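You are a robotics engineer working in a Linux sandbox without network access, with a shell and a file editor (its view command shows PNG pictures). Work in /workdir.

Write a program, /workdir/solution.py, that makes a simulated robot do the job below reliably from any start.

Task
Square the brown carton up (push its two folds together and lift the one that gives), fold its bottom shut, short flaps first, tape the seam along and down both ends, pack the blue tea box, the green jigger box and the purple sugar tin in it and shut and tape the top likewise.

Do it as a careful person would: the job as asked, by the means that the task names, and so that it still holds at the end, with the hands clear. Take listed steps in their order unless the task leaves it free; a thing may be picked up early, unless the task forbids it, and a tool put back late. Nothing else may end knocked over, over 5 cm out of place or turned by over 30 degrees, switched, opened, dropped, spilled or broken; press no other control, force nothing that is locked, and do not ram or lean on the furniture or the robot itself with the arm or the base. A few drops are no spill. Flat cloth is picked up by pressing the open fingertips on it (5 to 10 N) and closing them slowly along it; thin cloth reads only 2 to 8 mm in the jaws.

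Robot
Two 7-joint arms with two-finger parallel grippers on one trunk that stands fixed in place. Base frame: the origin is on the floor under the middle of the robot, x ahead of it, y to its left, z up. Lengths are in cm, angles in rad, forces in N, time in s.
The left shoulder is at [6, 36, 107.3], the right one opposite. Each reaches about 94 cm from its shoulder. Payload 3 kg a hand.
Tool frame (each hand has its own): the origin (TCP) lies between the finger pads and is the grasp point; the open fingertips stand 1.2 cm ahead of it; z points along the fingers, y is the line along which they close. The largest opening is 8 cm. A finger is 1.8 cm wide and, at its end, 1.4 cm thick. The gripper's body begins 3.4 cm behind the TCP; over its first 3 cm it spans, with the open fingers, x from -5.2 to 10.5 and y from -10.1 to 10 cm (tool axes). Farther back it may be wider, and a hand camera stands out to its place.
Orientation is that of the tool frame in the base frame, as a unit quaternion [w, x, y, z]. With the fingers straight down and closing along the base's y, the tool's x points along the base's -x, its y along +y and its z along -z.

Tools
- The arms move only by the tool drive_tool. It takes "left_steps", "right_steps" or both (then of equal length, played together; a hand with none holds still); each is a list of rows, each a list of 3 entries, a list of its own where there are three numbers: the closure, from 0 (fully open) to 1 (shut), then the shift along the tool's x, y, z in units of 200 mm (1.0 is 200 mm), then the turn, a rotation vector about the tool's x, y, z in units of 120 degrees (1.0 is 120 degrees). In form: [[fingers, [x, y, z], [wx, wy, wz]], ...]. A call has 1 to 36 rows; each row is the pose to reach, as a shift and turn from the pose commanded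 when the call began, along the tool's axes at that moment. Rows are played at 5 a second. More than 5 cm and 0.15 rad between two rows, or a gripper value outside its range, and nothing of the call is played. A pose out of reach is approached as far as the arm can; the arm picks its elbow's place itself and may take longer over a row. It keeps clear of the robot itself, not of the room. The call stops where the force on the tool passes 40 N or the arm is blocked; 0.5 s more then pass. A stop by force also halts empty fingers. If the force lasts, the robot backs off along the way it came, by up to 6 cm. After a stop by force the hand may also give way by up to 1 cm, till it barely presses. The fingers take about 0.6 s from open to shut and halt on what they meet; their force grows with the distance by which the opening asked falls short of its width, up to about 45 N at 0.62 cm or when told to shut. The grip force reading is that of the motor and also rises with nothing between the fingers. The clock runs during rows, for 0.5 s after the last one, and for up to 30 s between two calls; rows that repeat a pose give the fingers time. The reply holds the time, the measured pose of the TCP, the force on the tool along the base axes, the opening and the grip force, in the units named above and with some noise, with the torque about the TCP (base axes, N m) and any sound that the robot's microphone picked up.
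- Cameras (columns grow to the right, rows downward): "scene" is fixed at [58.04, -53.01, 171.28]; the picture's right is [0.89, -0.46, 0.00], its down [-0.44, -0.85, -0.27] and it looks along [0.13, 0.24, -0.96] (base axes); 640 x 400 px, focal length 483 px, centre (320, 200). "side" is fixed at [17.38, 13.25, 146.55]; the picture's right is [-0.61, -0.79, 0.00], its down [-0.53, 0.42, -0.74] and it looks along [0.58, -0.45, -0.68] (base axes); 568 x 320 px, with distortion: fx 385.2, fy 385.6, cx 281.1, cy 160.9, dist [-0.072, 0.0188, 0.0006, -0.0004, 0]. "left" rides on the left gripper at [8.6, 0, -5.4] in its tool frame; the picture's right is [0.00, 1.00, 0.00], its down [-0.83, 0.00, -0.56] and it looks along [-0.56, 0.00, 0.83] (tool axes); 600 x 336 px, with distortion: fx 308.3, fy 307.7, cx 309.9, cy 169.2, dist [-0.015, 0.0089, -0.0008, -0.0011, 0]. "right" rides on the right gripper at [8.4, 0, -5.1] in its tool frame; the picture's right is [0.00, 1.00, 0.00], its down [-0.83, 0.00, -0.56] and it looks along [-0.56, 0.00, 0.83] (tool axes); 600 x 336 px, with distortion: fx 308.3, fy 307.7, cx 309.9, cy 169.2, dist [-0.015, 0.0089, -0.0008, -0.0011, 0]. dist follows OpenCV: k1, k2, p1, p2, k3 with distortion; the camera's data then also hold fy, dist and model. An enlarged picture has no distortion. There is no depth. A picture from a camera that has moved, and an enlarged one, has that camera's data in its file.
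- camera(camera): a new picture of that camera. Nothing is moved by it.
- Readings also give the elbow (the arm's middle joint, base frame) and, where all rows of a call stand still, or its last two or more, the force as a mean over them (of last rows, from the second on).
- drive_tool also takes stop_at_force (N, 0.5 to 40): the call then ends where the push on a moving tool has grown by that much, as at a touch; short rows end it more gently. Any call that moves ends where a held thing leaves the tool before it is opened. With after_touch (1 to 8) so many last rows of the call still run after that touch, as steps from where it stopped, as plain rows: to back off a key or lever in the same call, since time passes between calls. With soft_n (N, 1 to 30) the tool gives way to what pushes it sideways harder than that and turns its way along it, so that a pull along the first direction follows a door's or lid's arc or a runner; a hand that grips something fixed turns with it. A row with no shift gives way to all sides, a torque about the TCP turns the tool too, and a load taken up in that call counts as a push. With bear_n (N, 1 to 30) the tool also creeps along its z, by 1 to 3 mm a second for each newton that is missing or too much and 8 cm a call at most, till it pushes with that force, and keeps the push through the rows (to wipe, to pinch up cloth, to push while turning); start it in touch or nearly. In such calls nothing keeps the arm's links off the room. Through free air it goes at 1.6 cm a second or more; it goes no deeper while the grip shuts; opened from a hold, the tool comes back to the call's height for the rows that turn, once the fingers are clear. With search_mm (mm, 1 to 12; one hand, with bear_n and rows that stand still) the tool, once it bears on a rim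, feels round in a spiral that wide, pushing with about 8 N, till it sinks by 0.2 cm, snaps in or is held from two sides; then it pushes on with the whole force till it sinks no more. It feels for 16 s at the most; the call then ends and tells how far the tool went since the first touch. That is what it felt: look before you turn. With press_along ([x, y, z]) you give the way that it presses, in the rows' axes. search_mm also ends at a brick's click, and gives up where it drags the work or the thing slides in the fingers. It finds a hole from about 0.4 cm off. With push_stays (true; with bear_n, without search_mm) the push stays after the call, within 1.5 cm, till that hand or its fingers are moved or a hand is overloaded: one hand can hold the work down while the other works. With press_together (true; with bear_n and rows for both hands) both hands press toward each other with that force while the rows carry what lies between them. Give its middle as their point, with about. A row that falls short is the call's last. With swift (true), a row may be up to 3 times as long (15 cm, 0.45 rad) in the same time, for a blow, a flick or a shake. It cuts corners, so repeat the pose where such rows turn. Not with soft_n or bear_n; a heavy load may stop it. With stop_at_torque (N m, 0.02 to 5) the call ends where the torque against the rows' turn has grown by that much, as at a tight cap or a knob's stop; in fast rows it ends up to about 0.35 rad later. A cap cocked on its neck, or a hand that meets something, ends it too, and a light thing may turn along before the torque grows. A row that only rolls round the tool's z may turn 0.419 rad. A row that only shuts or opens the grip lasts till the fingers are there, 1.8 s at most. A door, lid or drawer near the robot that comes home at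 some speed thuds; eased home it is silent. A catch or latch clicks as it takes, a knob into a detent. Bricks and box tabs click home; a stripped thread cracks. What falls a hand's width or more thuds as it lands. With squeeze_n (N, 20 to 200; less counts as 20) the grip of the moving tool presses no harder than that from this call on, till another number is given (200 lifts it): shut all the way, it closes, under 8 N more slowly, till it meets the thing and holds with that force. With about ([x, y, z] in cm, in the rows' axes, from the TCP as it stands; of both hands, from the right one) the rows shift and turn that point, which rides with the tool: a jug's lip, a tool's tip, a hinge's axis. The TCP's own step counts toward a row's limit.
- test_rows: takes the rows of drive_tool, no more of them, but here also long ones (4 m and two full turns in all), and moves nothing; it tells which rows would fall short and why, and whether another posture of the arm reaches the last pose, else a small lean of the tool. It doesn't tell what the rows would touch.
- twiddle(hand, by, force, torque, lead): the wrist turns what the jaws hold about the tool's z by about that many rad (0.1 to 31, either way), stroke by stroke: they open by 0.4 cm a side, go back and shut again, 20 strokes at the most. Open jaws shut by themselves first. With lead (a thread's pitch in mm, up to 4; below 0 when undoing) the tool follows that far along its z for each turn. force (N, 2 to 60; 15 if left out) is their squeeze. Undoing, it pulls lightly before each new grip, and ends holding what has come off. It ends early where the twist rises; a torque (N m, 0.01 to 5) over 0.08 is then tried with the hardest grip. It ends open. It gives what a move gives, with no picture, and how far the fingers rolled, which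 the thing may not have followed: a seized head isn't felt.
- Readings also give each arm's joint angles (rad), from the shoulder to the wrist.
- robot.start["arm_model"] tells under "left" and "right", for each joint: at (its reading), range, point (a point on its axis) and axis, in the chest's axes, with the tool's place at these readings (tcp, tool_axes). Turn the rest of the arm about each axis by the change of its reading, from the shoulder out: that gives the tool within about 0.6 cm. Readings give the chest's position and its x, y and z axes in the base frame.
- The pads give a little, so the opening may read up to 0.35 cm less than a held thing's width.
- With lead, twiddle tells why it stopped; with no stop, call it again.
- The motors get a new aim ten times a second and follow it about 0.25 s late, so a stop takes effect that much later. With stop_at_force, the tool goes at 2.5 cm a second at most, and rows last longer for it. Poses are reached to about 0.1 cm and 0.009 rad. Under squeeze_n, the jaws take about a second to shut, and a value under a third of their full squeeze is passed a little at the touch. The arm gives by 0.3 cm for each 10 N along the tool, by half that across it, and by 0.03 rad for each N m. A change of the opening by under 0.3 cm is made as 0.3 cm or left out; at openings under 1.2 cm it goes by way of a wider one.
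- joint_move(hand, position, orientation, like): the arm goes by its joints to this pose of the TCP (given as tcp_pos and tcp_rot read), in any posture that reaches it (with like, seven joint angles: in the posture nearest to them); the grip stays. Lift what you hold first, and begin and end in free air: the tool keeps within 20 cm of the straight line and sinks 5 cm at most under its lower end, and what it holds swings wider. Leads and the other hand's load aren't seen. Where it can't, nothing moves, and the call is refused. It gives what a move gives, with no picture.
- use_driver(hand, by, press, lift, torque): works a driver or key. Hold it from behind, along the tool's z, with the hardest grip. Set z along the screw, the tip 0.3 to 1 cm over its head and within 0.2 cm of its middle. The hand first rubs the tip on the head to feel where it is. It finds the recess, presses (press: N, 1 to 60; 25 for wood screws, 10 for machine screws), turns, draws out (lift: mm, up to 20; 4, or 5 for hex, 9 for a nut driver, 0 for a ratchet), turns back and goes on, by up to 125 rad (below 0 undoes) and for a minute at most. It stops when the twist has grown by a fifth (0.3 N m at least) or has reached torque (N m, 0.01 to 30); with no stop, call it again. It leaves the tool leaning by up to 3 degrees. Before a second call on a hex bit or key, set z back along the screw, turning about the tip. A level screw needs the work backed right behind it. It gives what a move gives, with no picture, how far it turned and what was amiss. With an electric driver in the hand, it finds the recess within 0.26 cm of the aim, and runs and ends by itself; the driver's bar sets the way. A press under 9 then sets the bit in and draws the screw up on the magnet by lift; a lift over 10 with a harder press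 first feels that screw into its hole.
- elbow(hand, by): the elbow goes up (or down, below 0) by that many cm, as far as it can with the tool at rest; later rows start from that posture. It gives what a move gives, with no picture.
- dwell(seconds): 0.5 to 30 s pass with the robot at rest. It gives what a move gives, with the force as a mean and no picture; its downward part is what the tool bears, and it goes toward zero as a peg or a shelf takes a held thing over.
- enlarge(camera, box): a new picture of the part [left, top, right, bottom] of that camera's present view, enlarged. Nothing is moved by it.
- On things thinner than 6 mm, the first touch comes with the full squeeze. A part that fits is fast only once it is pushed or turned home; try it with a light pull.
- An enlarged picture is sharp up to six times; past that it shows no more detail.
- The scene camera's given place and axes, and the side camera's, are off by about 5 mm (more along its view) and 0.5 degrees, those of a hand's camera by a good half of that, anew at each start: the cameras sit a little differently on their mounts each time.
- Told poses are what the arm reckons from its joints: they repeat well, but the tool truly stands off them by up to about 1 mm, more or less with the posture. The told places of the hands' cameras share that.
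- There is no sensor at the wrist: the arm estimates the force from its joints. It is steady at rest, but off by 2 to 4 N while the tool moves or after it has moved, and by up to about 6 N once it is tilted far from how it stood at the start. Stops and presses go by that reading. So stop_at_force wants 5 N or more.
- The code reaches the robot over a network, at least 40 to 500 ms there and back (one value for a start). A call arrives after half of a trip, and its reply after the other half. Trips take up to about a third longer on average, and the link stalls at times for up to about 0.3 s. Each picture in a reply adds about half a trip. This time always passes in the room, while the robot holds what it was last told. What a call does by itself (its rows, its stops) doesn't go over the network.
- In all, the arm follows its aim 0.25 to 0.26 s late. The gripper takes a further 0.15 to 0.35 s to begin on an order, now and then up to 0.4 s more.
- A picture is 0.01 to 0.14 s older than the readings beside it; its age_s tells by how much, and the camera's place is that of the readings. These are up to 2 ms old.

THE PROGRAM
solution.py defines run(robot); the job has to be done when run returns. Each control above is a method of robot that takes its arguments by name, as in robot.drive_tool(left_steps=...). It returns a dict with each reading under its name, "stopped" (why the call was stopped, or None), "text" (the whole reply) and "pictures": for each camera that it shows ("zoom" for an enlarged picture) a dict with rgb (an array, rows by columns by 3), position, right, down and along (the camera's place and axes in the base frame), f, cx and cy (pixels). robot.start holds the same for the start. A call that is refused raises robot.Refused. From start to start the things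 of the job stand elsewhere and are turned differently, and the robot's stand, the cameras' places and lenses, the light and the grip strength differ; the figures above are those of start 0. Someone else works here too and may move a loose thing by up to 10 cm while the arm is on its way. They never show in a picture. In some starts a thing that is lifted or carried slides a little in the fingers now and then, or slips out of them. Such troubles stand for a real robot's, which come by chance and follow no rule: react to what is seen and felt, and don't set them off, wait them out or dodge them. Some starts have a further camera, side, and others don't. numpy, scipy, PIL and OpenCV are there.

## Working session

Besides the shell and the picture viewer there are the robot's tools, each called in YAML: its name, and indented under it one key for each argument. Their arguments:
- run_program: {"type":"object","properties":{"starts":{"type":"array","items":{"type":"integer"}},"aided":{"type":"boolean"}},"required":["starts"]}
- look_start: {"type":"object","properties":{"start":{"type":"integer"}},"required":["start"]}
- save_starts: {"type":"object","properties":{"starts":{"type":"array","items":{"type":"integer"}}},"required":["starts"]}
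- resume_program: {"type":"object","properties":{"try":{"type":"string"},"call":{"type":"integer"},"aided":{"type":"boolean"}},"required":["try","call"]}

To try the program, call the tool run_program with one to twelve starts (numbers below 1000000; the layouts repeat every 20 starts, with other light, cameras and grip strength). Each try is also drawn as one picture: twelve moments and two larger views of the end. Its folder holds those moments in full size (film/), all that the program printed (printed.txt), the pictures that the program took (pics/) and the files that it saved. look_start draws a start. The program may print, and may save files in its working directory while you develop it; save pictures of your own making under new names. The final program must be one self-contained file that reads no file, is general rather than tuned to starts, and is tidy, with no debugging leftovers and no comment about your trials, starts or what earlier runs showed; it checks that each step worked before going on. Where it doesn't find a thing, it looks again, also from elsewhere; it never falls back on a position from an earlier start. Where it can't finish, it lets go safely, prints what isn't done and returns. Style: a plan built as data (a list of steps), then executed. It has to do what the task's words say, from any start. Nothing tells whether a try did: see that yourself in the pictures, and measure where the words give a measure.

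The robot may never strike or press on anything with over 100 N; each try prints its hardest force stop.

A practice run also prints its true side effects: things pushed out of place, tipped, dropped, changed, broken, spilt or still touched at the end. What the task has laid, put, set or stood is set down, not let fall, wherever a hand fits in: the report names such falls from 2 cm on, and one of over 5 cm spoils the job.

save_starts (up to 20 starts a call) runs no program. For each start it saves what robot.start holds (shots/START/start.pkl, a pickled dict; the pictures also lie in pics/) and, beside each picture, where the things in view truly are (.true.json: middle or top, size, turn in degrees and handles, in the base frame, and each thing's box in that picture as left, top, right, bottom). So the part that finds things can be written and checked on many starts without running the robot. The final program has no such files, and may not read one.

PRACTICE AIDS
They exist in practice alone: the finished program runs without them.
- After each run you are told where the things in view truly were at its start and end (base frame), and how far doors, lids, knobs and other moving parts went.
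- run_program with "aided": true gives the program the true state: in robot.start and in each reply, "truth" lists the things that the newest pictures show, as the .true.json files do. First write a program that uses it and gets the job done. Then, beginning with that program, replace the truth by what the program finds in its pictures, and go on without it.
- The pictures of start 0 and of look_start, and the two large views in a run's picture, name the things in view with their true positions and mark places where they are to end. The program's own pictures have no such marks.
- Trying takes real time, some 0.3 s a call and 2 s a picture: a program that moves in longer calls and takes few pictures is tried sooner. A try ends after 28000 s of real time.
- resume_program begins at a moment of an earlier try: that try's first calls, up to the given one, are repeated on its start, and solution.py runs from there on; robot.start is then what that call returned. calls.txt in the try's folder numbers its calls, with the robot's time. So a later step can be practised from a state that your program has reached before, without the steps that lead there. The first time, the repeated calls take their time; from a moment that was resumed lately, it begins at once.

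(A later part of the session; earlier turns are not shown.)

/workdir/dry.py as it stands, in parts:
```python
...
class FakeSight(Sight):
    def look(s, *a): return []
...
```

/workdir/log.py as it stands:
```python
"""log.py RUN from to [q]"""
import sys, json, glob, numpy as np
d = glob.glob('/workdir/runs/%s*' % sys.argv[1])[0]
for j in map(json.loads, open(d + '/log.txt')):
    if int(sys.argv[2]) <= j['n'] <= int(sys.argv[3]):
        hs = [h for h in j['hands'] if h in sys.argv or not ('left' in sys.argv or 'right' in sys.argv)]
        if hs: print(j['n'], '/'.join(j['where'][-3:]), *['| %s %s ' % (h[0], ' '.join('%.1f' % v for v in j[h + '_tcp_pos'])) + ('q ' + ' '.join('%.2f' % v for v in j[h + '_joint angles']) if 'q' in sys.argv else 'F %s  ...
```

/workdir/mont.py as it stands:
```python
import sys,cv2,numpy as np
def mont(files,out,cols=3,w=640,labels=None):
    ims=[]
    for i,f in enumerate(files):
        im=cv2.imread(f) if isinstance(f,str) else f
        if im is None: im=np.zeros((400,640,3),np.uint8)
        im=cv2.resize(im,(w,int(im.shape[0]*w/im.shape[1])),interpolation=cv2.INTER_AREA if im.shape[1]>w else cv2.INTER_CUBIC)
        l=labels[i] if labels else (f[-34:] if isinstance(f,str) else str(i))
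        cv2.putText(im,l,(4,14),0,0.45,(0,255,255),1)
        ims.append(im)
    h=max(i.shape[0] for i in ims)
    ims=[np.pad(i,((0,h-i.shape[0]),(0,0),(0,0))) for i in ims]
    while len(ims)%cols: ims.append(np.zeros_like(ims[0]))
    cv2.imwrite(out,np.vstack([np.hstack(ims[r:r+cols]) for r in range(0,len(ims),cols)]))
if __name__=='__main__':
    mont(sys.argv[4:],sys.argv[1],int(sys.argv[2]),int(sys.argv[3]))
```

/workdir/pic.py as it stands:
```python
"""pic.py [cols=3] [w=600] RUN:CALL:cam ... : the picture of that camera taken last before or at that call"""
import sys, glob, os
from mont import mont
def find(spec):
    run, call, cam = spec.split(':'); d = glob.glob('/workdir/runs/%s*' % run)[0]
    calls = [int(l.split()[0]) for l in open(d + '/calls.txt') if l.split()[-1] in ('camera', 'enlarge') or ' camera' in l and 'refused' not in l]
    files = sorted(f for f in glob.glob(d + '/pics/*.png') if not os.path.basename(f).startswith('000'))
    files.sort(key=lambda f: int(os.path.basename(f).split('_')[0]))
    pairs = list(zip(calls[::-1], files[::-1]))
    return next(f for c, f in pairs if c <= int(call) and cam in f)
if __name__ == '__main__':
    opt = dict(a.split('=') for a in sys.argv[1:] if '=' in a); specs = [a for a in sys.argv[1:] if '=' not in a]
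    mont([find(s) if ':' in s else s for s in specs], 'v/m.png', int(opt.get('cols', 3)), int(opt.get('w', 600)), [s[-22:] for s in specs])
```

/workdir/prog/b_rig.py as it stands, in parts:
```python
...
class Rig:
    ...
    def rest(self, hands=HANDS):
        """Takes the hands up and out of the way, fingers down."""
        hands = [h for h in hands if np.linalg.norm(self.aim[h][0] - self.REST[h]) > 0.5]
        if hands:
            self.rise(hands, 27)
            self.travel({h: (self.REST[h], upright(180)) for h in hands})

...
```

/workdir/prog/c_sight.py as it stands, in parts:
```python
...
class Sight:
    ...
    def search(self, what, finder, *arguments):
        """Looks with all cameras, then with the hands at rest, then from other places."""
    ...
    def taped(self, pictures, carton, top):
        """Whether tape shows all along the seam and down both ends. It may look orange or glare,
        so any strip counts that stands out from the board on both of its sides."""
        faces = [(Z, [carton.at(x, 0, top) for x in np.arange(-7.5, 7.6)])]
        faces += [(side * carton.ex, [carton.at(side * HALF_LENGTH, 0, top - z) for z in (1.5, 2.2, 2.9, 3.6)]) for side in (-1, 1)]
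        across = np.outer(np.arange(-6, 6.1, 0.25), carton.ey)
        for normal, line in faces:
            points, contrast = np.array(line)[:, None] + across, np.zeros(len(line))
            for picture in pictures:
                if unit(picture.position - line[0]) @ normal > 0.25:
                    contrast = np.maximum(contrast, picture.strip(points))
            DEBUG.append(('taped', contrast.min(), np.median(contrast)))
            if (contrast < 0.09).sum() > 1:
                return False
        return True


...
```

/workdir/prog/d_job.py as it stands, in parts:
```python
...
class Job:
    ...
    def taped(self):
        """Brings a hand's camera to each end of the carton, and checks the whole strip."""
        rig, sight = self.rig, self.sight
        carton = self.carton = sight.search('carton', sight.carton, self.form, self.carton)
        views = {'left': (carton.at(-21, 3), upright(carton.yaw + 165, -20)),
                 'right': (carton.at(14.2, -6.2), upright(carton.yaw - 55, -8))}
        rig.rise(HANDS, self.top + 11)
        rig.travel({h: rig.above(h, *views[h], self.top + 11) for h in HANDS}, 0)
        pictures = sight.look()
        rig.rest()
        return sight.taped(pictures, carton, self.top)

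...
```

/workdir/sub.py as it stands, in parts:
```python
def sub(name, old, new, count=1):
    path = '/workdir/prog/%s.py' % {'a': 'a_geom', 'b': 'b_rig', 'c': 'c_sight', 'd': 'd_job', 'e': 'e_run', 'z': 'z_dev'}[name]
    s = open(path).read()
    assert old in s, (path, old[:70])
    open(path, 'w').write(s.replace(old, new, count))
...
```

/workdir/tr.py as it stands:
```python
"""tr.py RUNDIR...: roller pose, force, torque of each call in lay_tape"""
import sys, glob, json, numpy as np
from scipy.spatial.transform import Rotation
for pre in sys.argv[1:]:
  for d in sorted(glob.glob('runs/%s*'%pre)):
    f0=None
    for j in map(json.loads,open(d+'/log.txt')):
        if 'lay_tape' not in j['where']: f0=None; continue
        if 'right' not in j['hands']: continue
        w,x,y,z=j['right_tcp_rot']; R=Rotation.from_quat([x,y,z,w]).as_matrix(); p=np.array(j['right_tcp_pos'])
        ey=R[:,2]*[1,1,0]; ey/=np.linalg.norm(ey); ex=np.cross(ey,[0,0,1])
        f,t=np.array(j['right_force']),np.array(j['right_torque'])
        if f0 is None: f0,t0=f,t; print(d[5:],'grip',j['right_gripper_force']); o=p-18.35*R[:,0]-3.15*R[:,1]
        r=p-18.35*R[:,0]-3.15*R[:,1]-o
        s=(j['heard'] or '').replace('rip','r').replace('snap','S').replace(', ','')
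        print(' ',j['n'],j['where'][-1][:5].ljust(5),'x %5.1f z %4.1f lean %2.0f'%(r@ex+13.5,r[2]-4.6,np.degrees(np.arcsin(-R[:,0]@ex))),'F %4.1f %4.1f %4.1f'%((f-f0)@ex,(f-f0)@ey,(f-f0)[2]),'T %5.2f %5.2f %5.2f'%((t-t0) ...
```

View /workdir/v/m.png

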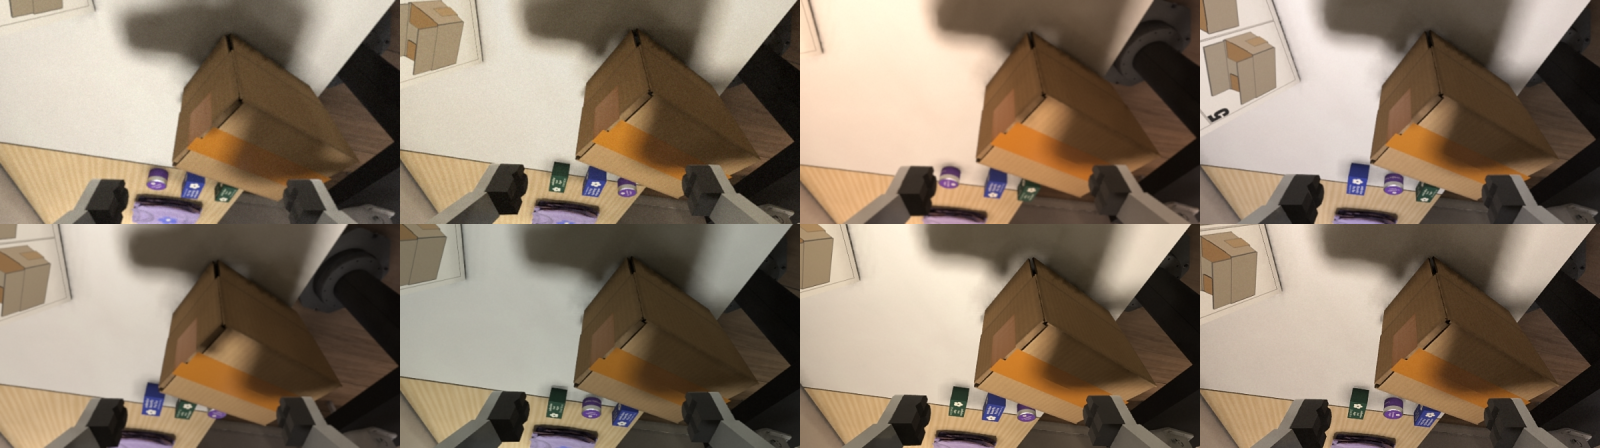

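```bash
cd /workdir && cat sub.py && python3 - <<'EOF'
from sub import *
sub('c',"for z in (1.5, 2.2, 2.9, 3.6)]","for z in (2.2, 2.8, 3.4, 4.0)]")
sub('d',"""        carton = self.carton = sight.search('carton', sight.carton, self.form, self.carton)
        views =""","""        carton = self.carton = sight.search('carton', sight.carton, self.form, self.carton)
        unshaded = sight.pictures
        views =""")
sub('d',"""        pictures = sight.look()
        rig.rest()
        return sight.taped(pictures, carton, self.top)""","""        pictures = unshaded + sight.look()
        rig.rest()
        return sight.taped(pictures, carton, self.top)""")
EOF
sed -i "s/if 'lay_tape' not in j\['where'\]: f0=None; continue/if not {'tape_far_end','tape_along','tape_near_end'} \& set(j['where']): f0=None; continue/" tr.py
sed -i "s/^for pre in sys.argv\[1:\]:/for arg in sys.argv[1:]:\n  pre,*rng=arg.split(':'); rng=[int(v) for v in rng] or [0,1e9]/; s/        if 'right' not in j\['hands'\]: continue/        if 'right' not in j['hands'] or not rng[0]<=j['n']<=rng[1]: continue/" tr.py
python3 tr.py 087_start77:215:240 087_start77:250:275 087_start71:615:640 087_start66:440:460
```

```text
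def sub(name, old, new, count=1):
    path = '/workdir/prog/%s.py' % {'a': 'a_geom', 'b': 'b_rig', 'c': 'c_sight', 'd': 'd_job', 'e': 'e_run', 'z': 'z_dev'}[name]
    s = open(path).read()
    assert old in s, (path, old[:70])
    open(path, 'w').write(s.replace(old, new, count))
def between(name, a, b, new):
    path = '/workdir/prog/%s.py' % {'a': 'a_geom', 'b': 'b_rig', 'c': 'c_sight', 'd': 'd_job', 'e': 'e_run', 'z': 'z_dev'}[name]
    s = open(path).read(); i = s.index(a); j = s.index(b, i)
    open(path, 'w').write(s[:i] + new + s[j:])
087_start77 grip 38.9
  221 roll  x  13.5 z -4.6 lean  5 F  0.0  0.0  0.0 T  0.00  0.00  0.00 w2.19 g39 
  223 roll  x  11.1 z -4.5 lean  7 F  6.4  1.0 -2.8 T  0.45 -1.07 -0.06 w2.19 g39 
  224 shift x  11.0 z -4.5 lean  7 F  6.2  0.8 -2.2 T  0.40 -1.14 -0.05 w2.21 g40 
  225 shift x  10.8 z -4.5 lean  7 F  6.5  0.5 -1.5 T  0.36 -1.17 -0.05 w2.21 g39 
  226 shift x  10.6 z -3.8 lean  7 F  7.1 -0.0 -3.4 T  0.30 -1.16  0.02 w2.23 g39 
  227 shift x  10.5 z -2.9 lean  7 F  6.4  0.5 -3.5 T  0.41 -1.17 -0.01 w2.23 g39 
  228 shift x  10.4 z -2.0 lean  7 F  6.2  0.4 -3.2 T  0.35 -1.21 -0.05 w2.23 g39 
  229 shift x  10.2 z -1.2 lean  7 F  6.7  0.5 -2.3 T  0.18 -1.25 -0.04 w2.28 g40 
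  230 shift x  10.1 z -0.4 lean  7 F  6.8 -0.3 -2.4 T  0.21 -1.24  0.03 w2.28 g39 
  231 shift x  10.0 z  0.5 lean  7 F  5.7 -0.7 -0.8 T  0.05 -1.25 -0.10 w2.28 g39 
  232 shift x   9.0 z  2.9 lean  5 F  1.0  1.0 -2.5 T  0.26 -0.14  0.05 w2.19 g40 
  233 roll  x   8.2 z  2.9 lean  5 F  0.3  1.8 -1.6 T  0.30 -0.11  0.12 w2.19 g40 
087_start71 grip 31.4
  623 roll  x  13.5 z -4.6 lean  5 F  0.0  0.0  0.0 T  0.00  0.00  0.00 w2.19 g31 
  625 roll  x  11.1 z -4.6 lean  7 F  5.6  3.5  0.5 T  0.24 -1.06 -0.10 w2.25 g32 
  626 shift x  10.8 z -4.6 lean  7 F  6.1  2.7  0.6 T  0.17 -1.08 -0.07 w2.25 g32 
  627 shift x  10.7 z -4.6 lean  7 F  5.8  2.7 -0.3 T  0.23 -1.12 -0.10 w2.28 g32 
  628 shift x  10.4 z -3.8 lean  7 F  5.1  2.4 -0.8 T  0.01 -1.23 -0.21 w2.31 g32 
  629 shift x  10.1 z -2.9 lean  7 F  4.5  2.2  0.9 T  0.11 -1.23 -0.39 w2.34 g31 
  630 shift x   9.8 z -2.1 lean  7 F  4.5  2.0 -0.1 T -0.10 -1.14 -0.24 w2.37 g32 
  631 shift x   9.5 z -1.3 lean  7 F  3.8  2.8  0.0 T -0.14 -1.21 -0.26 w2.40 g32 
  632 shift x   9.2 z -0.4 lean  7 F  4.4  2.3  1.2 T -0.12 -1.23 -0.38 w2.43 g32 
  633 shift x   8.3 z  0.6 lean  6 F  1.2  1.8  4.6 T -0.06 -0.71 -0.31 w2.43 g33 
  634 shift x   7.8 z  2.8 lean  5 F -2.2  3.1  0.6 T  0.01 -0.15 -0.19 w2.19 g32 
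  635 roll  x   8.2 z  2.8 lean  5 F -2.4  2.5  1.1 T -0.10 -0.11 -0.05 w2.19 g32 
087_start66 grip 45.2
  446 roll  x  13.5 z -4.6 lean  5 F  0.0  0.0  0.0 T  0.00  0.00  0.00 w2.20 g45 
  448 roll  x  11.1 z -4.6 lean  7 F  4.5  1.1  0.6 T  0.34 -1.04  0.16 w2.20 g45 
  449 shift x  10.9 z -4.6 lean  7 F  5.3  0.9  0.6 T  0.11 -1.26  0.16 w2.20 g45 
  450 shift x  10.7 z -4.5 lean  7 F  5.6  1.2  1.2 T  0.18 -1.36 -0.03 w2.22 g45 
  451 shift x  10.5 z -3.8 lean  7 F  5.7  0.1  0.4 T  0.21 -1.25 -0.08 w2.22 g45 
  452 shift x  10.3 z -3.0 lean  7 F  5.9  0.0  0.4 T  0.02 -1.48 -0.03 w2.24 g46 
  453 shift x  10.1 z -2.1 lean  7 F  5.6 -0.1 -0.1 T -0.08 -1.25 -0.26 w2.24 g45 
  454 shift x   9.9 z -1.3 lean  7 F  6.2 -0.8 -1.0 T  0.06 -1.48 -0.08 w2.27 g45 
  455 shift x   9.7 z -0.4 lean  7 F  7.1 -0.4 -0.4 T  0.11 -1.68 -0.02 w2.29 g45 
  456 shift x   9.6 z  0.4 lean  7 F  6.7 -0.4  0.0 T  0.08 -1.42  0.06 w2.29 g46 
  457 shift x   9.6 z  2.8 lean  7 F  7.2 -0.1  0.5 T -0.15 -1.53 -0.07 w2.29 g45 
  458 roll  x   9.6 z  2.8 lean  8 F  7.6  0.2  1.6 T  0.07 -1.52  0.13 w2.29 g45 
```

```bash
cd /workdir && python3 tr.py 087_start77:236:330 | head -40;  python3 tr.py 087_start75:0:330 | head -32; python3 log.py 087_start77 233 262 q | cut -c1-170 | head -40
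```

```text
087_start77 grip 38.8
  279 roll  x  13.5 z -4.6 lean  5 F  0.0  0.0  0.0 T  0.00  0.00  0.00 w2.21 g39 
  281 roll  x  11.2 z -4.6 lean  7 F  6.2  0.5  0.2 T  0.09 -0.99 -0.01 w2.21 g39 r
  282 shift x  11.0 z -4.6 lean  7 F  6.1  0.9 -0.6 T  0.12 -1.06  0.00 w2.21 g39 
  283 shift x  10.9 z -4.6 lean  7 F  6.2  1.2  0.0 T  0.07 -1.14 -0.05 w2.23 g40 
  284 shift x  10.7 z -3.8 lean  7 F  5.0 -0.0 -0.5 T -0.08 -1.12 -0.23 w2.23 g39 
  285 shift x  10.4 z -2.9 lean  7 F  5.5  0.6 -0.7 T -0.07 -1.17 -0.29 w2.25 g39 r
  286 shift x  10.2 z -2.1 lean  7 F  5.6  1.1  0.0 T -0.17 -1.29 -0.30 w2.25 g39 
  287 shift x  10.0 z -1.2 lean  7 F  5.6  0.5 -0.4 T -0.12 -1.26 -0.23 w2.28 g39 
  288 shift x   9.8 z -0.4 lean  7 F  5.1 -0.4 -1.4 T -0.02 -1.26 -0.33 w2.30 g39 r
  289 shift x   9.5 z  0.4 lean  8 F  6.3 -0.2  0.1 T -0.11 -1.24 -0.27 w2.32 g39 
  290 shift x   8.3 z  2.9 lean  5 F -0.9 -1.0  0.1 T -0.18  0.06 -0.09 w2.21 g39 r
  291 roll  x   8.2 z  2.8 lean  5 F -1.1 -0.7  0.7 T -0.23  0.01 -0.06 w2.21 g40 
  292 roll  x   8.2 z  1.9 lean  5 F -0.3 -0.3 10.0 T -0.37  0.15  0.03 w2.21 g39 
  293 shift x   6.1 z  1.9 lean  5 F -0.0 -0.2  9.8 T  0.04 -0.03 -0.30 w2.21 g39 r
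  296 shift x   4.0 z  1.9 lean  5 F  0.2  0.3 11.2 T  0.03  0.01 -0.12 w2.21 g39 r
  297 shift x   2.1 z  1.9 lean  5 F  0.4  0.1 11.5 T  0.05 -0.02 -0.14 w2.21 g39 r
  298 shift x   0.1 z  1.9 lean  5 F  2.0 -0.4 12.1 T  0.05 -0.08  0.09 w2.21 g40 r
  299 shift x  -1.9 z  1.9 lean  5 F  1.5  0.6 12.3 T  0.09 -0.07 -0.01 w2.21 g39 r
  300 shift x  -3.9 z  1.9 lean  5 F  1.3 -1.0 12.4 T  0.18 -0.03  0.01 w2.21 g39 r
  301 shift x  -5.9 z  1.9 lean  5 F  2.0 -0.7 12.6 T  0.15  0.03  0.10 w2.21 g40 r
  302 shift x  -7.9 z  1.9 lean  5 F  1.3  0.5 11.4 T  0.09  0.01 -0.11 w2.21 g40 r
  303 roll  x  -8.1 z  1.7 lean 46 F  0.4 -0.2  7.0 T -0.07 -0.61 -0.02 w2.19 g39 
  309 roll  x -13.2 z -1.1 lean 80 F -1.3  0.1 -0.3 T  0.10  0.24 -0.09 w2.21 g39 r
  310 roll  x -13.3 z -1.2 lean 82 F -0.5 -1.2  0.0 T -0.11  0.17 -0.09 w2.21 g39 
  311 roll  x -11.8 z -1.2 lean 82 F -0.7 -0.6 -0.2 T -0.13  0.22  0.00 w2.21 g39 
  312 bear  x -11.6 z -1.3 lean 82 F -4.0 -0.4  0.5 T -0.21  0.38 -0.06 w2.21 g39 
  313 bear  x -11.4 z -1.4 lean 82 F -7.2 -0.1  1.4 T -0.25  0.40 -0.14 w2.21 g39 r
  314 shift x -11.3 z -2.1 lean 81 F -5.2 -0.0  1.7 T -0.29  0.52 -0.05 w2.21 g39 r
  315 shift x -11.2 z -2.8 lean 81 F -7.3  0.2  1.3 T -0.19  0.54 -0.06 w2.21 g40 
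  316 shift x -11.2 z -3.6 lean 81 F -8.5  0.9  1.0 T -0.08  0.58  0.06 w2.21 g39 r
  317 shift x -11.1 z -4.3 lean 81 F -9.0  1.2  1.4 T -0.11  0.50  0.00 w2.21 g39 
  318 shift x -11.2 z -5.0 lean 81 F -7.5  0.2  1.8 T -0.15  0.47  0.09 w2.21 g39 
  319 roll  x -21.2 z -4.3 lean 35 F -1.2  0.4 -1.1 T  0.04  0.12 -0.13 w2.21 g39 S
  320 roll  x  -3.8 z -2.4 lean  5 F -0.8  0.1  0.0 T -0.03 -0.00 -0.06 w2.21 g39 
087_start75 grip 31.9
  282 roll  x  13.5 z -4.6 lean  5 F  0.0  0.0  0.0 T  0.00  0.00  0.00 w2.21 g32 
  284 roll  x  11.2 z -4.6 lean  7 F  5.9  0.2 -0.5 T  0.30 -0.90 -0.07 w2.22 g32 r
  285 shift x  11.0 z -4.6 lean  7 F  6.1  0.1 -1.2 T  0.34 -0.85 -0.07 w2.23 g32 
  286 shift x  10.8 z -4.5 lean  7 F  6.5 -0.2 -0.8 T  0.25 -0.90 -0.04 w2.25 g32 
  287 shift x  10.7 z -3.7 lean  7 F  5.6 -0.3 -0.4 T  0.05 -1.06 -0.32 w2.26 g32 r
  288 shift x  10.4 z -2.9 lean  7 F  6.9  0.1 -0.7 T  0.08 -1.12 -0.06 w2.28 g32 
  289 shift x  10.3 z -2.1 lean  7 F  7.2  0.3 -1.9 T  0.16 -1.05 -0.09 w2.29 g32 
  290 shift x  10.2 z -1.2 lean  7 F  6.0  0.4 -1.7 T  0.20 -0.99 -0.24 w2.29 g32 r
  291 shift x  10.1 z -0.4 lean  7 F  6.4 -0.2 -1.8 T  0.28 -1.04 -0.25 w2.33 g32 
  292 shift x   9.6 z  0.5 lean  6 F  4.1  1.0 -0.1 T  0.35 -0.92 -0.27 w2.33 g33 r
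  293 shift x   8.9 z  2.9 lean  5 F -0.5  0.3 -1.4 T  0.30  0.09 -0.20 w2.21 g33 
  294 roll  x   8.3 z  2.8 lean  5 F -0.7  0.1 -0.4 T  0.17  0.07 -0.18 w2.21 g32 
  295 roll  x   8.3 z  1.6 lean  5 F -0.6  0.7 -0.1 T  0.13  0.07  0.09 w2.21 g32 
  296 bear  x   8.3 z  1.2 lean  5 F -0.2 -0.2 -0.3 T  0.14  0.03  0.11 w2.21 g32 
  297 bear  x   8.3 z  1.2 lean  5 F -0.0 -1.1  8.8 T  0.13  0.27  0.10 w2.21 g32 r
  298 shift x   6.2 z  1.2 lean  5 F  1.9  0.1  9.5 T  0.35 -0.00 -0.01 w2.21 g32 r
  301 shift x   4.2 z  1.2 lean  5 F  3.4 -0.1 11.3 T  0.25  0.10  0.18 w2.21 g32 r
  302 shift x   2.1 z  1.2 lean  5 F  2.5  1.0  9.8 T  0.38  0.10  0.15 w2.21 g32 r
  303 shift x   0.2 z  1.2 lean  5 F  2.4  1.1 11.4 T  0.24  0.00  0.09 w2.21 g32 r
  304 shift x  -1.8 z  1.2 lean  5 F  2.3  1.5 10.3 T  0.27 -0.01  0.07 w2.21 g32 r
  305 shift x  -3.9 z  1.2 lean  5 F  1.5 -0.3 11.8 T  0.23 -0.02  0.04 w2.21 g32 r
  306 shift x  -5.8 z  1.2 lean  5 F  1.9 -0.7 10.7 T  0.40  0.01  0.02 w2.21 g32 r
  307 shift x  -7.9 z  1.2 lean  5 F  0.4 -0.4 13.2 T  0.16  0.12  0.01 w2.21 g32 r
  308 roll  x  -7.3 z  1.1 lean 46 F  1.4  0.6  7.3 T  0.06 -0.69  0.03 w2.21 g32 
  315 roll  x -12.1 z -1.4 lean 82 F  0.7  1.0  0.3 T  0.07  0.22  0.10 w2.22 g32 r
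  316 roll  x -10.6 z -1.4 lean 82 F -0.4 -0.1 -0.3 T -0.06  0.14 -0.04 w2.22 g32 
  317 bear  x -10.4 z -1.5 lean 82 F -3.3 -1.1  0.6 T -0.20  0.38 -0.13 w2.22 g32 
  318 bear  x -10.3 z -1.5 lean 82 F -5.3 -1.3  1.0 T -0.08  0.46 -0.13 w2.22 g32 r
  319 bear  x -10.2 z -1.6 lean 81 F -5.9 -1.3  0.9 T -0.13  0.56 -0.17 w2.22 g32 
  320 shift x -10.1 z -2.3 lean 81 F -6.9 -0.6  1.7 T -0.01  0.49  0.12 w2.22 g32 
  321 shift x -10.1 z -3.0 lean 81 F -5.9 -0.9  1.2 T -0.10  0.50 -0.05 w2.22 g32 
233 tape_seam/tape_far_end/roll | r 74.9 -14.9 112.2 q -0.37 0.43 0.53 1.81 1.69 1.07 0.79  
234 let_go/rise | l 59.9 -6.8 100.7 q 0.59 0.39 0.10 1.76 -0.14 0.80 0.42  
235 let_go/rest/rise | l 59.9 -6.8 100.9 q 0.60 0.39 0.10 1.76 -0.14 0.80 0.42  
236 let_go/rest/travel | l 46.0 29.9 106.0 q 0.35 -0.43 -0.19 2.54 -0.09 1.03 0.22  
237 let_go/shift | r 76.6 -16.1 114.1 q -0.37 0.45 0.51 1.73 1.65 1.08 0.85  
238 let_go/rise | r 76.5 -16.1 116.8 q -0.37 0.41 0.51 1.72 1.64 1.08 0.91  
240 let_go/lay_gun_down | r 71.8 -55.3 96.3 q -0.69 0.94 0.15 1.23 1.08 1.75 0.93  
241 let_go/lay_gun_down | r 73.0 -49.5 94.0 q -0.52 0.93 0.10 1.15 0.85 1.71 0.91  
242 let_go/lay_gun_down | r 70.8 -67.4 79.4 q -0.47 0.89 0.02 1.45 -0.02 0.81 -0.62  
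243 let_go/lay_gun_down/jaws | r 70.8 -67.5 79.4 q -0.47 0.89 0.02 1.44 -0.02 0.81 -0.63  
244 lay_gun_down/rest/rise | r 70.8 -67.5 100.8 q -0.47 0.60 0.02 1.37 -0.01 1.18 -0.63  
245 lay_gun_down/rest/travel | r 44.1 -46.0 106.0 q -0.38 -0.46 0.11 2.57 0.06 1.04 -0.30  
246 tape_seam/find_gun/travel | r 58.0 -60.1 107.9 q -0.45 0.07 0.01 1.96 0.00 1.11 -0.44  
255 approach/hover/travel | r 71.4 -67.4 101.0 q -0.46 0.62 0.02 1.33 -0.02 1.19 -0.67  
256 close_in/approach/hover | r 71.4 -67.4 83.0 q -0.46 0.85 0.01 1.43 -0.02 0.87 -0.67  
261 tape_seam/take_gun/grip_handle | r 71.2 -67.5 81.4 q -0.46 0.87 0.01 1.43 -0.02 0.85 -0.67  
262 take_gun/grip_handle/descend | r 71.2 -67.5 76.9 q -0.46 0.96 0.01 1.40 -0.02 0.79 -0.67  
```

```bash
cd /workdir && cat log.py; python3 log.py 087_start66 440 468 | cut -c1-200; ls runs/087_start66 runs/087_start66/film | head -30; sed -n 1,12p runs/087_start66/printed.txt | cut -c1-200
```

```text
"""log.py RUN from to [q]"""
import sys, json, glob, numpy as np
d = glob.glob('/workdir/runs/%s*' % sys.argv[1])[0]
for j in map(json.loads, open(d + '/log.txt')):
    if int(sys.argv[2]) <= j['n'] <= int(sys.argv[3]):
        hs = [h for h in j['hands'] if h in sys.argv or not ('left' in sys.argv or 'right' in sys.argv)]
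        if hs: print(j['n'], '/'.join(j['where'][-3:]), *['| %s %s ' % (h[0], ' '.join('%.1f' % v for v in j[h + '_tcp_pos'])) + ('q ' + ' '.join('%.2f' % v for v in j[h + '_joint angles']) if 'q' in sys.argv else 'F %s w%.2f' % (' '.join('%.0f' % v for v in j[h + '_force']), j[h + '_width'])) for h in hs], j['heard'] or '', (j['stopped'] or '')[:50])
440 tape_seam/shut_long_flaps/hold_down | l 60.3 -7.2 92.2 F -3 2 12 w3.45  
441 shut_long_flaps/hold_down/bear | l 60.3 -7.2 92.2 F -2 1 16 w3.45  
446 tape_seam/tape_far_end/roll | r 81.1 -14.5 104.8 F -0 1 -6 w2.20  
448 tape_seam/tape_far_end/roll | r 78.2 -13.6 104.9 F 4 0 -6 w2.20  
449 tape_far_end/press_along/shift | r 78.0 -13.4 104.9 F 5 -0 -6 w2.20  
450 tape_far_end/press_along/shift | r 77.7 -13.4 104.9 F 6 0 -5 w2.22  
451 tape_far_end/press_along/shift | r 77.4 -13.3 105.7 F 5 -1 -6 w2.22  
452 tape_far_end/press_along/shift | r 77.2 -13.2 106.5 F 6 -1 -6 w2.24  
453 tape_far_end/press_along/shift | r 77.1 -13.2 107.4 F 5 -1 -6 w2.24  
454 tape_far_end/press_along/shift | r 76.8 -13.2 108.1 F 6 -2 -7 w2.27  
455 tape_far_end/press_along/shift | r 76.7 -13.1 109.0 F 6 -2 -7 w2.29  
456 tape_far_end/press_along/shift | r 76.6 -13.0 109.8 F 6 -2 -6 w2.29  
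457 tape_seam/tape_far_end/shift | r 76.6 -13.0 112.2 F 7 -2 -6 w2.29  
458 tape_seam/tape_far_end/roll | r 76.4 -13.0 112.3 F 7 -2 -5 w2.29  
459 let_go/rise | l 60.3 -7.1 100.8 F 1 -2 0 w3.45  
460 let_go/rest/rise | l 60.3 -7.1 100.9 F -0 -1 -0 w3.45  
461 let_go/rest/travel | l 45.9 29.9 105.9 F 1 -0 -0 w3.45  
462 let_go/shift | r 78.1 -13.3 114.2 F -1 2 -6 w2.20  
463 let_go/rise | r 78.1 -13.3 116.8 F 0 1 -5 w2.20  
465 let_go/lay_gun_down | r 75.8 -24.0 116.8 F 0 2 -1 w0.00 thud stopped in row 5 (right hand): the held thing left
runs/087_start66:
calls.txt
film
film.png
log.txt
pics
printed.txt
sight.txt
solution.py
states.txt

runs/087_start66/film:
00_0s.png
01_497s.png
02_752s.png
03_1003s.png
04_1188s.png
05_1351s.png
06_1508s.png
07_1565s.png
08_1696s.png
09_1728s.png
10_1768s.png
11_1894s.png
step 7 call 295 ['tape_seam', 'need']
tape the bottom: the tape has a gap
step 7 call 401 ['tape_seam', 'need']
tape the bottom: the tape has a gap
step 7 call 458 ['tape_seam', 'tape_far_end', 'need']
tape the bottom: the tape did not take on the carton
letting go: a move was stopped: stopped in row 5 (right hand): the held thing left the tool; the commanded pose is now the measured one
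step 7 call 648 ['tape_seam', 'need']
tape the bottom: the tape has a gap
step 7 call 753 ['tape_seam', 'need']
tape the bottom: the tape has a gap
step 7 call 862 ['tape_seam', 'need']
```

```bash
cd /workdir && grep seat runs/087_start77/sight.txt | head -6 | tr '\n' ' '; echo; grep seat runs/087_start71/sight.txt | sed -n 8,14p | tr '\n' ' '; echo; grep seat runs/087_start66/sight.txt | sed -n 4,10p | tr '\n' ' '; python3 pic.py 087_start77:222:right 087_start71:624:right 087_start66:447:right 087_start77:280:right 087_start71:525:right 087_start66:351:right cols=3 w=520
```

```text
  #205 seat -0.73   #222 seat 1.74   #239 seat 1.64   #264 seat -0.71   #280 seat -0.67   #323 seat -0.65 
  #511 seat -1.37   #558 seat -1.38   #605 seat -1.35   #624 seat 1.1   #641 seat 1.03   #677 seat -1.3   #694 seat -1.27 
  #324 seat -0.6   #341 seat -0.46   #385 seat -0.52   #430 seat -0.56   #447 seat -2.25   #464 seat -2.3   #570 seat -0.62 
```

View /workdir/v/m.png

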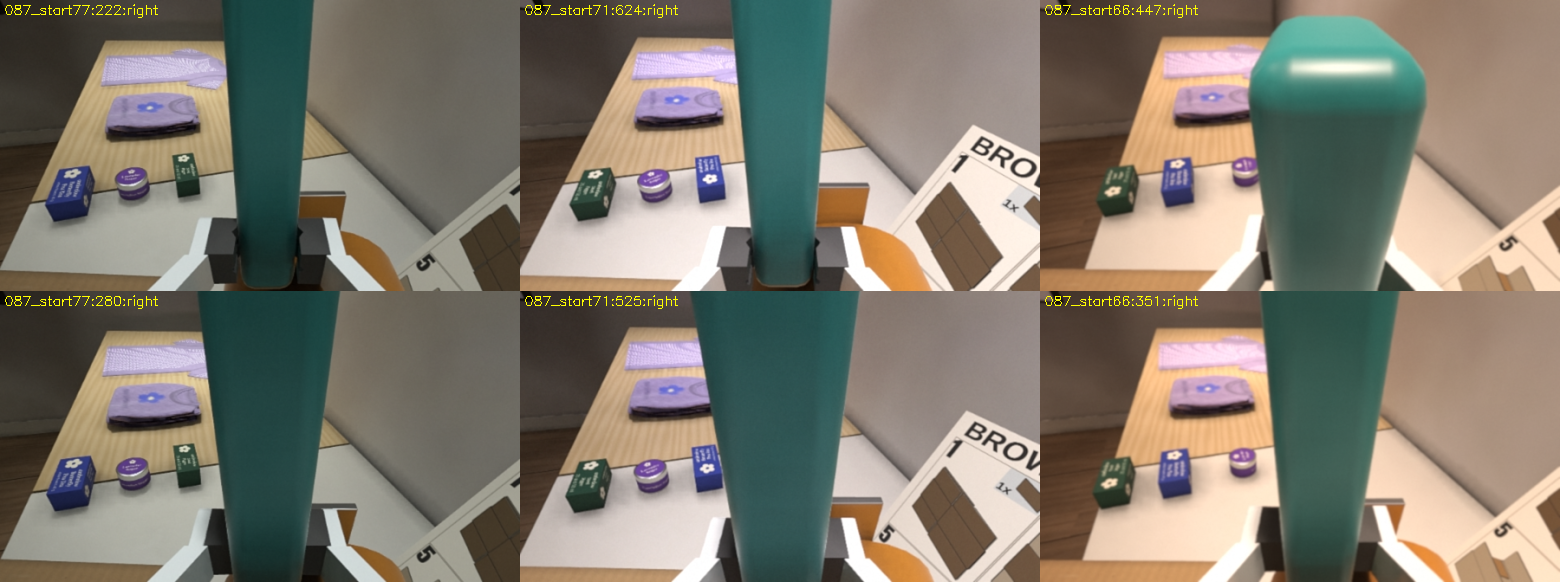

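```bash
cd /workdir && grep -A8 "TROUBLE 493" runs/087_start78/sight.txt | cut -c1-140; python3 log.py 087_start78 486 497 | cut -c1-150; python3 - <<'EOF'
from pic import find
import cv2, numpy as np
from mont import mont
ims=[cv2.imread(find('087_start78:499:scene'))[60:240,100:340], cv2.imread(find('087_start78:499:side')), cv2.imread(find('087_start78:512:left')), cv2.imread(find('087_start78:520:right'))]
mont(ims,'v/m.png',2,640,['']*4)
EOF
```

```text
  TROUBLE 493 Trouble('a move was stopped: stopped in row 20 (left hand): the held thing left the tool; the commanded pose is now the measur
  #500 inside purpl  [0.00]    0.0s
  #504 item purpl None [-1.00 0.58 -1.00] true (59.90, -11.30, -155.0 deg) reck +0.3 +35.9 +65  0.0s
  #510 item purpl None [-1.00 0.53 -1.00] true (59.90, -11.30, -155.0 deg) reck +0.3 +35.9 +65  0.0s
  #516 item purpl None [-1.00 0.52 -1.00] true (59.90, -11.30, -155.0 deg) reck +0.3 +35.9 +65  0.0s
  #522 item purpl None [-1.00 0.54 -1.00] true (59.90, -11.30, -155.0 deg) reck +0.3 +35.9 +65  0.1s
  #527 item purpl None [-1.00 0.54 -0.99] true (59.90, -11.30, -155.0 deg) reck +0.3 +35.9 +65  0.0s
  #534 item purpl None [0.00 0.00 -1.00] true (59.90, -11.30, -155.0 deg) reck +0.3 +35.9 +65  0.0s
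  #539 item purpl None [-1.00 0.52 -1.00] true (59.90, -11.30, -155.0 deg) reck +0.3 +35.9 +65  0.0s
488 pack/take | l 60.2 24.6 82.4 F 0 0 1 w8.02  
489 pack/take/descend | l 60.3 24.6 78.3 F 0 -1 -0 w8.02  
490 pack/take/jaws | l 60.2 24.6 78.3 F 0 -1 0 w5.47  
491 pack/take/shift | l 60.2 24.6 81.3 F 0 -0 -1 w5.47  
492 to/approach/rise | l 60.2 24.6 95.4 F 1 0 -2 w5.47  
493 to/approach/travel | l 60.2 -2.1 95.5 F 0 -0 0 w4.45  stopped in row 20 (left hand): the held thing left
494 set_down/hover/travel | l 59.9 25.0 95.6 F 1 0 -1 w0.00  
495 let_go/set_down/hover | l 59.9 25.0 80.7 F 1 -0 0 w0.00  
496 set_down/check_hold/jaws | l 59.9 25.0 80.6 F 1 1 1 w7.98  
```

View /workdir/v/m.png

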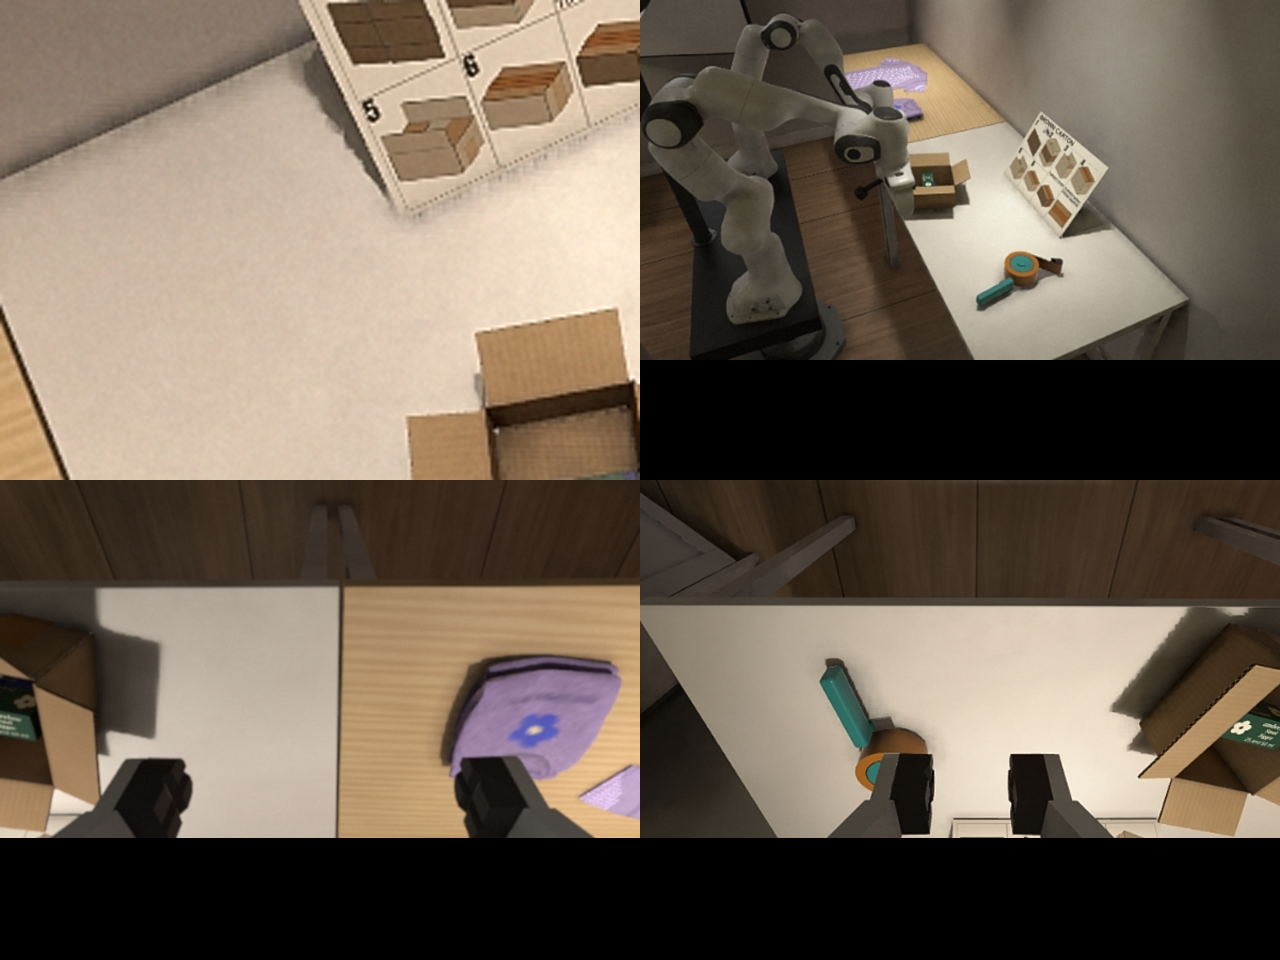

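```bash
cd /workdir && python3 - <<'EOF'
from pic import find
import cv2, numpy as np
from mont import mont
ims=[cv2.imread(find('087_start78:499:scene'))[160:380,220:440], cv2.imread(find('087_start78:516:scene'))[160:380,220:440]]
mont(ims,'v/m.png',2,440,['']*2)
EOF
```

```text
(no output)
```

View /workdir/v/m.png

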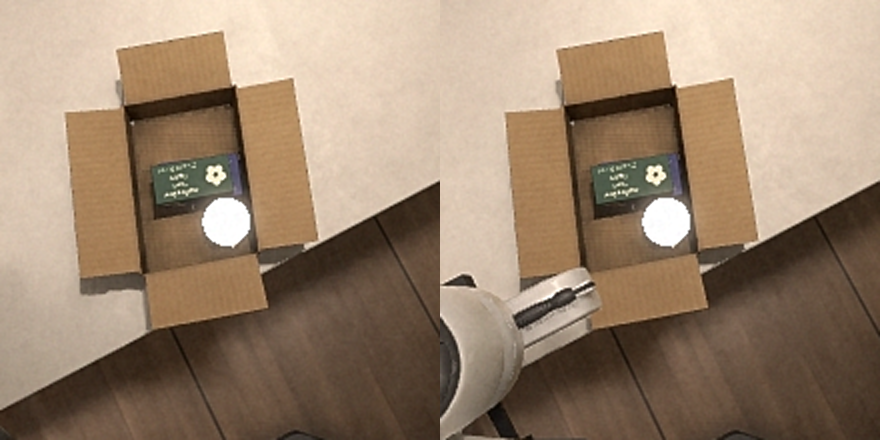

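```bash
cd /workdir && python3 log.py 087_start60 362 470 | cut -c1-150 | head -50; python3 log.py 087_start71 966 973 | cut -c1-150; grep -E " gun " runs/087_start60/sight.txt | cut -c1-130 | sed -n 1,30p
```

```text
362 tape_near_end/press_along/shift | r 40.7 0.5 91.7 F -12 8 -3 w2.33  
363 tape_seam/tape_near_end/roll | r 39.0 1.1 102.9 F -5 5 -6 w2.33 snap 
364 tape_seam/tape_near_end/roll | r 57.4 -26.0 106.5 F -5 5 -4 w2.21  
365 tape_seam/tape_near_end/shift | l 66.9 -4.0 97.5 F -1 -1 0 w3.32  
366 tape_seam/tape_near_end/shift | l 73.7 14.8 102.6 F -0 -2 0 w3.32  
368 tape_seam/lay_gun_down | r 70.8 -45.6 100.8 F -5 4 -0 w0.00 thud stopped in row 13 (right hand): the held thing lef
369 let_go/rest/rise | r 70.7 -45.7 101.0 F -5 5 -1 w0.00  
370 let_go/rest/travel | l 45.9 29.7 106.0 F 0 1 1 w3.32 | r 44.0 -46.0 105.9 F -2 3 -0 w0.00  
375 tape_seam/taped/travel | l 48.0 0.7 101.8 F 0 0 1 w8.00 | r 77.7 -19.8 101.9 F -2 1 1 w7.97  
381 taped/rest/travel | l 45.9 29.7 106.0 F -0 -0 0 w8.00 | r 44.0 -46.1 105.9 F -1 3 0 w7.97  
382 tape_seam/find_gun/travel | r 58.0 -60.0 108.0 F -3 2 -2 w6.37  
387 search/rest/travel | r 44.0 -46.0 105.9 F -1 1 -0 w6.37  
392 find_gun/search/travel | l 56.1 7.7 106.0 F -0 1 1 w8.00  
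397 search/rest/travel | l 45.9 29.6 106.0 F 1 -0 1 w8.00  
398 find_gun/search/travel | r 58.0 -30.1 105.9 F -2 1 0 w6.37  
403 find_gun/search/travel | r 58.0 -60.1 108.0 F -1 1 1 w6.37  
408 search/rest/travel | r 44.0 -46.0 105.9 F -1 1 -1 w6.37  
409 find_gun/search/travel | l 70.1 4.9 108.0 F -0 1 1 w8.00  
414 find_gun/search/travel | l 59.9 24.8 106.0 F -0 -1 1 w8.00  
419 search/rest/travel | l 45.9 29.7 106.0 F 1 -0 1 w8.00  
420 find_gun/search/travel | r 72.0 -35.0 108.0 F -2 2 0 w6.37  
425 approach/hover/travel | r 90.7 -59.7 101.0 F -2 3 1 w2.37  
427 close_in/approach/hover | r 90.6 -59.8 92.0 F -2 3 1 w2.37  
432 find_gun/pull_gun/drag | r 90.6 -59.8 86.3 F -2 5 4 w2.37  stopped in row 27 (right hand): the force on the t
433 pull_gun/drag/bear | r 90.5 -59.8 86.3 F -2 4 7 w2.37  
434 pull_gun/drag/bear | r 90.6 -59.8 86.3 F -2 4 10 w2.37  
435 find_gun/pull_gun/drag | r 70.8 -50.1 85.8 F -0 4 0 w2.37  
436 tape_seam/find_gun/rise | r 70.8 -50.1 103.9 F -2 4 1 w2.37  
437 tape_seam/find_gun/travel | r 57.9 -60.0 108.0 F 0 2 0 w6.37  
442 search/rest/travel | r 44.0 -46.1 105.9 F 0 0 -0 w6.37  
447 approach/hover/travel | r 91.6 -60.6 100.9 F -2 4 -1 w2.37  
448 close_in/approach/hover | r 91.6 -60.5 92.0 F -2 5 2 w2.37  
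453 find_gun/pull_gun/drag | r 92.1 -60.7 86.3 F -2 5 4 w2.36  stopped in row 26 (right hand): the force on the t
454 pull_gun/drag/bear | r 92.1 -60.7 86.3 F -3 3 5 w2.36  
455 pull_gun/drag/bear | r 92.1 -60.7 86.3 F -4 3 8 w2.35  
456 pull_gun/drag/bear | r 92.1 -60.7 86.3 F -3 3 10 w2.35  
457 find_gun/pull_gun/drag | r 72.3 -51.0 85.6 F 1 3 3 w2.37  
458 tape_seam/find_gun/rise | r 72.3 -51.0 104.0 F -2 5 1 w2.37  
459 tape_seam/find_gun/travel | r 57.9 -60.0 108.0 F -1 1 -1 w6.37  
464 search/rest/travel | r 44.0 -45.9 106.1 F 0 0 1 w6.37  
966 tape_seam/tape_near_end/shift | l 67.4 -3.6 97.5 F 0 3 -1 w3.42  
967 tape_seam/tape_near_end/shift | l 73.1 15.6 102.5 F 1 -1 -1 w3.42  
969 tape_seam/lay_gun_down | r 72.4 -53.1 95.3 F -0 2 -6 w2.22  
970 tape_seam/lay_gun_down | r 73.1 -47.4 92.5 F 0 0 -6 w2.22  
971 tape_seam/lay_gun_down | r 68.1 -48.0 80.2 F 0 -2 -0 w0.00  stopped in row 13 (right hand): the held thing lef
972 let_go/rest/rise | r 68.1 -48.0 101.0 F -1 -1 -2 w0.00  
973 let_go/rest/travel | l 46.0 30.0 105.8 F 1 1 -1 w3.42 | r 44.0 -46.0 105.9 F 1 -0 0 w0.00  
  #288 gun 0 (75.02, -70.13, 10.8 deg) [0.63 1.00 0.30 0.00 0.00]    4.3s
  #298 gun 0 (75.39, -70.06, 10.0 deg) [0.87 1.03 0.00 0.00 0.00] err +0.4 +0.0 +0 reck +0.0 -0.0 +1  0.1s
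  #386 gun  None [0.52 0.97 0.91 90.00 6.50] true (94.20, -61.40, 151.0 deg) reck -18.8 -8.7 +39  4.3s
  #391 gun  None [0.48 0.95 0.88 -90.00 21.50]    3.9s
  #396 gun  None [0.49 0.96 0.88 -90.00 21.50]    4.1s
  #402 gun  None [0.58 0.96 0.94 -90.00 21.50]    4.5s
  #407 gun  None [0.53 0.98 0.91 90.00 6.50] true (94.20, -61.40, 151.0 deg) reck -18.8 -8.7 +39  4.0s
  #413 gun  None [0.51 0.96 0.89 -90.00 21.50]    3.8s
  #418 gun  None [0.51 0.96 0.89 -90.00 21.50]    3.8s
  #424 gun -90 (93.85, -61.60, 151.0 deg) [0.46 0.97 0.67 -90.00 21.50] err -0.4 -0.2 +0 reck -18.8 -8.7 +39  4.2s
  #431 gun -90 (93.75, -61.52, 152.2 deg) [0.80 0.85 0.00 -90.00 21.50] err -0.4 -0.1 +1 reck -0.4 -0.2 +0  0.1s
  #441 gun  None [0.47 0.97 0.90 90.00 6.50]    3.9s
  #446 gun -90 (95.18, -62.30, 153.0 deg) [0.56 0.96 0.82 -90.00 21.50]    3.9s
  #452 gun -90 (95.74, -62.41, 153.8 deg) [0.82 0.81 0.00 -90.00 21.50] err -0.4 -0.2 +1 reck -0.9 -0.1 +0  0.2s
  #463 gun  None [0.41 0.99 0.90 90.00 6.50]    3.8s
  #468 gun -90 (97.55, -63.22, 153.2 deg) [0.56 0.96 0.83 -90.00 21.50]    3.7s
  TROUBLE 468 Trouble('the tape gun lies out of reach') ['tape_seam', 'find_gun', 'pull_gun', 'close_in_on_gun', 'close_in', 'appr
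  #483 gun  None [0.41 0.98 0.90 90.00 6.50]    3.7s
  #488 gun -90 (97.55, -63.22, 153.2 deg) [0.56 0.96 0.84 -90.00 21.50]    3.4s
  TROUBLE 488 Trouble('the tape gun lies out of reach') ['tape_seam', 'find_gun', 'pull_gun', 'close_in_on_gun', 'close_in', 'appr
  #503 gun  None [0.43 0.97 0.90 90.00 6.50]    3.5s
  #508 gun -90 (97.55, -63.22, 153.2 deg) [0.56 0.96 0.85 -90.00 21.50]    3.7s
  TROUBLE 508 Trouble('the tape gun lies out of reach') ['tape_seam', 'find_gun', 'pull_gun', 'close_in_on_gun', 'close_in', 'appr
  #523 gun  None [0.42 0.98 0.87 90.00 6.50]    4.0s
  #528 gun -90 (97.55, -63.22, 153.2 deg) [0.56 0.96 0.83 -90.00 21.50]    3.5s
  TROUBLE 528 Trouble('the tape gun lies out of reach') ['tape_seam', 'find_gun', 'pull_gun', 'close_in_on_gun', 'close_in', 'appr
  #543 gun  None [0.40 0.98 0.90 90.00 6.50]    3.8s
  #548 gun -90 (97.55, -63.22, 153.2 deg) [0.56 0.96 0.84 -90.00 21.50]    3.5s
  TROUBLE 548 Trouble('the tape gun lies out of reach') ['tape_seam', 'find_gun', 'pull_gun', 'close_in_on_gun', 'close_in', 'appr
  #563 gun  None [0.40 0.99 0.91 90.00 6.50]    3.5s
```

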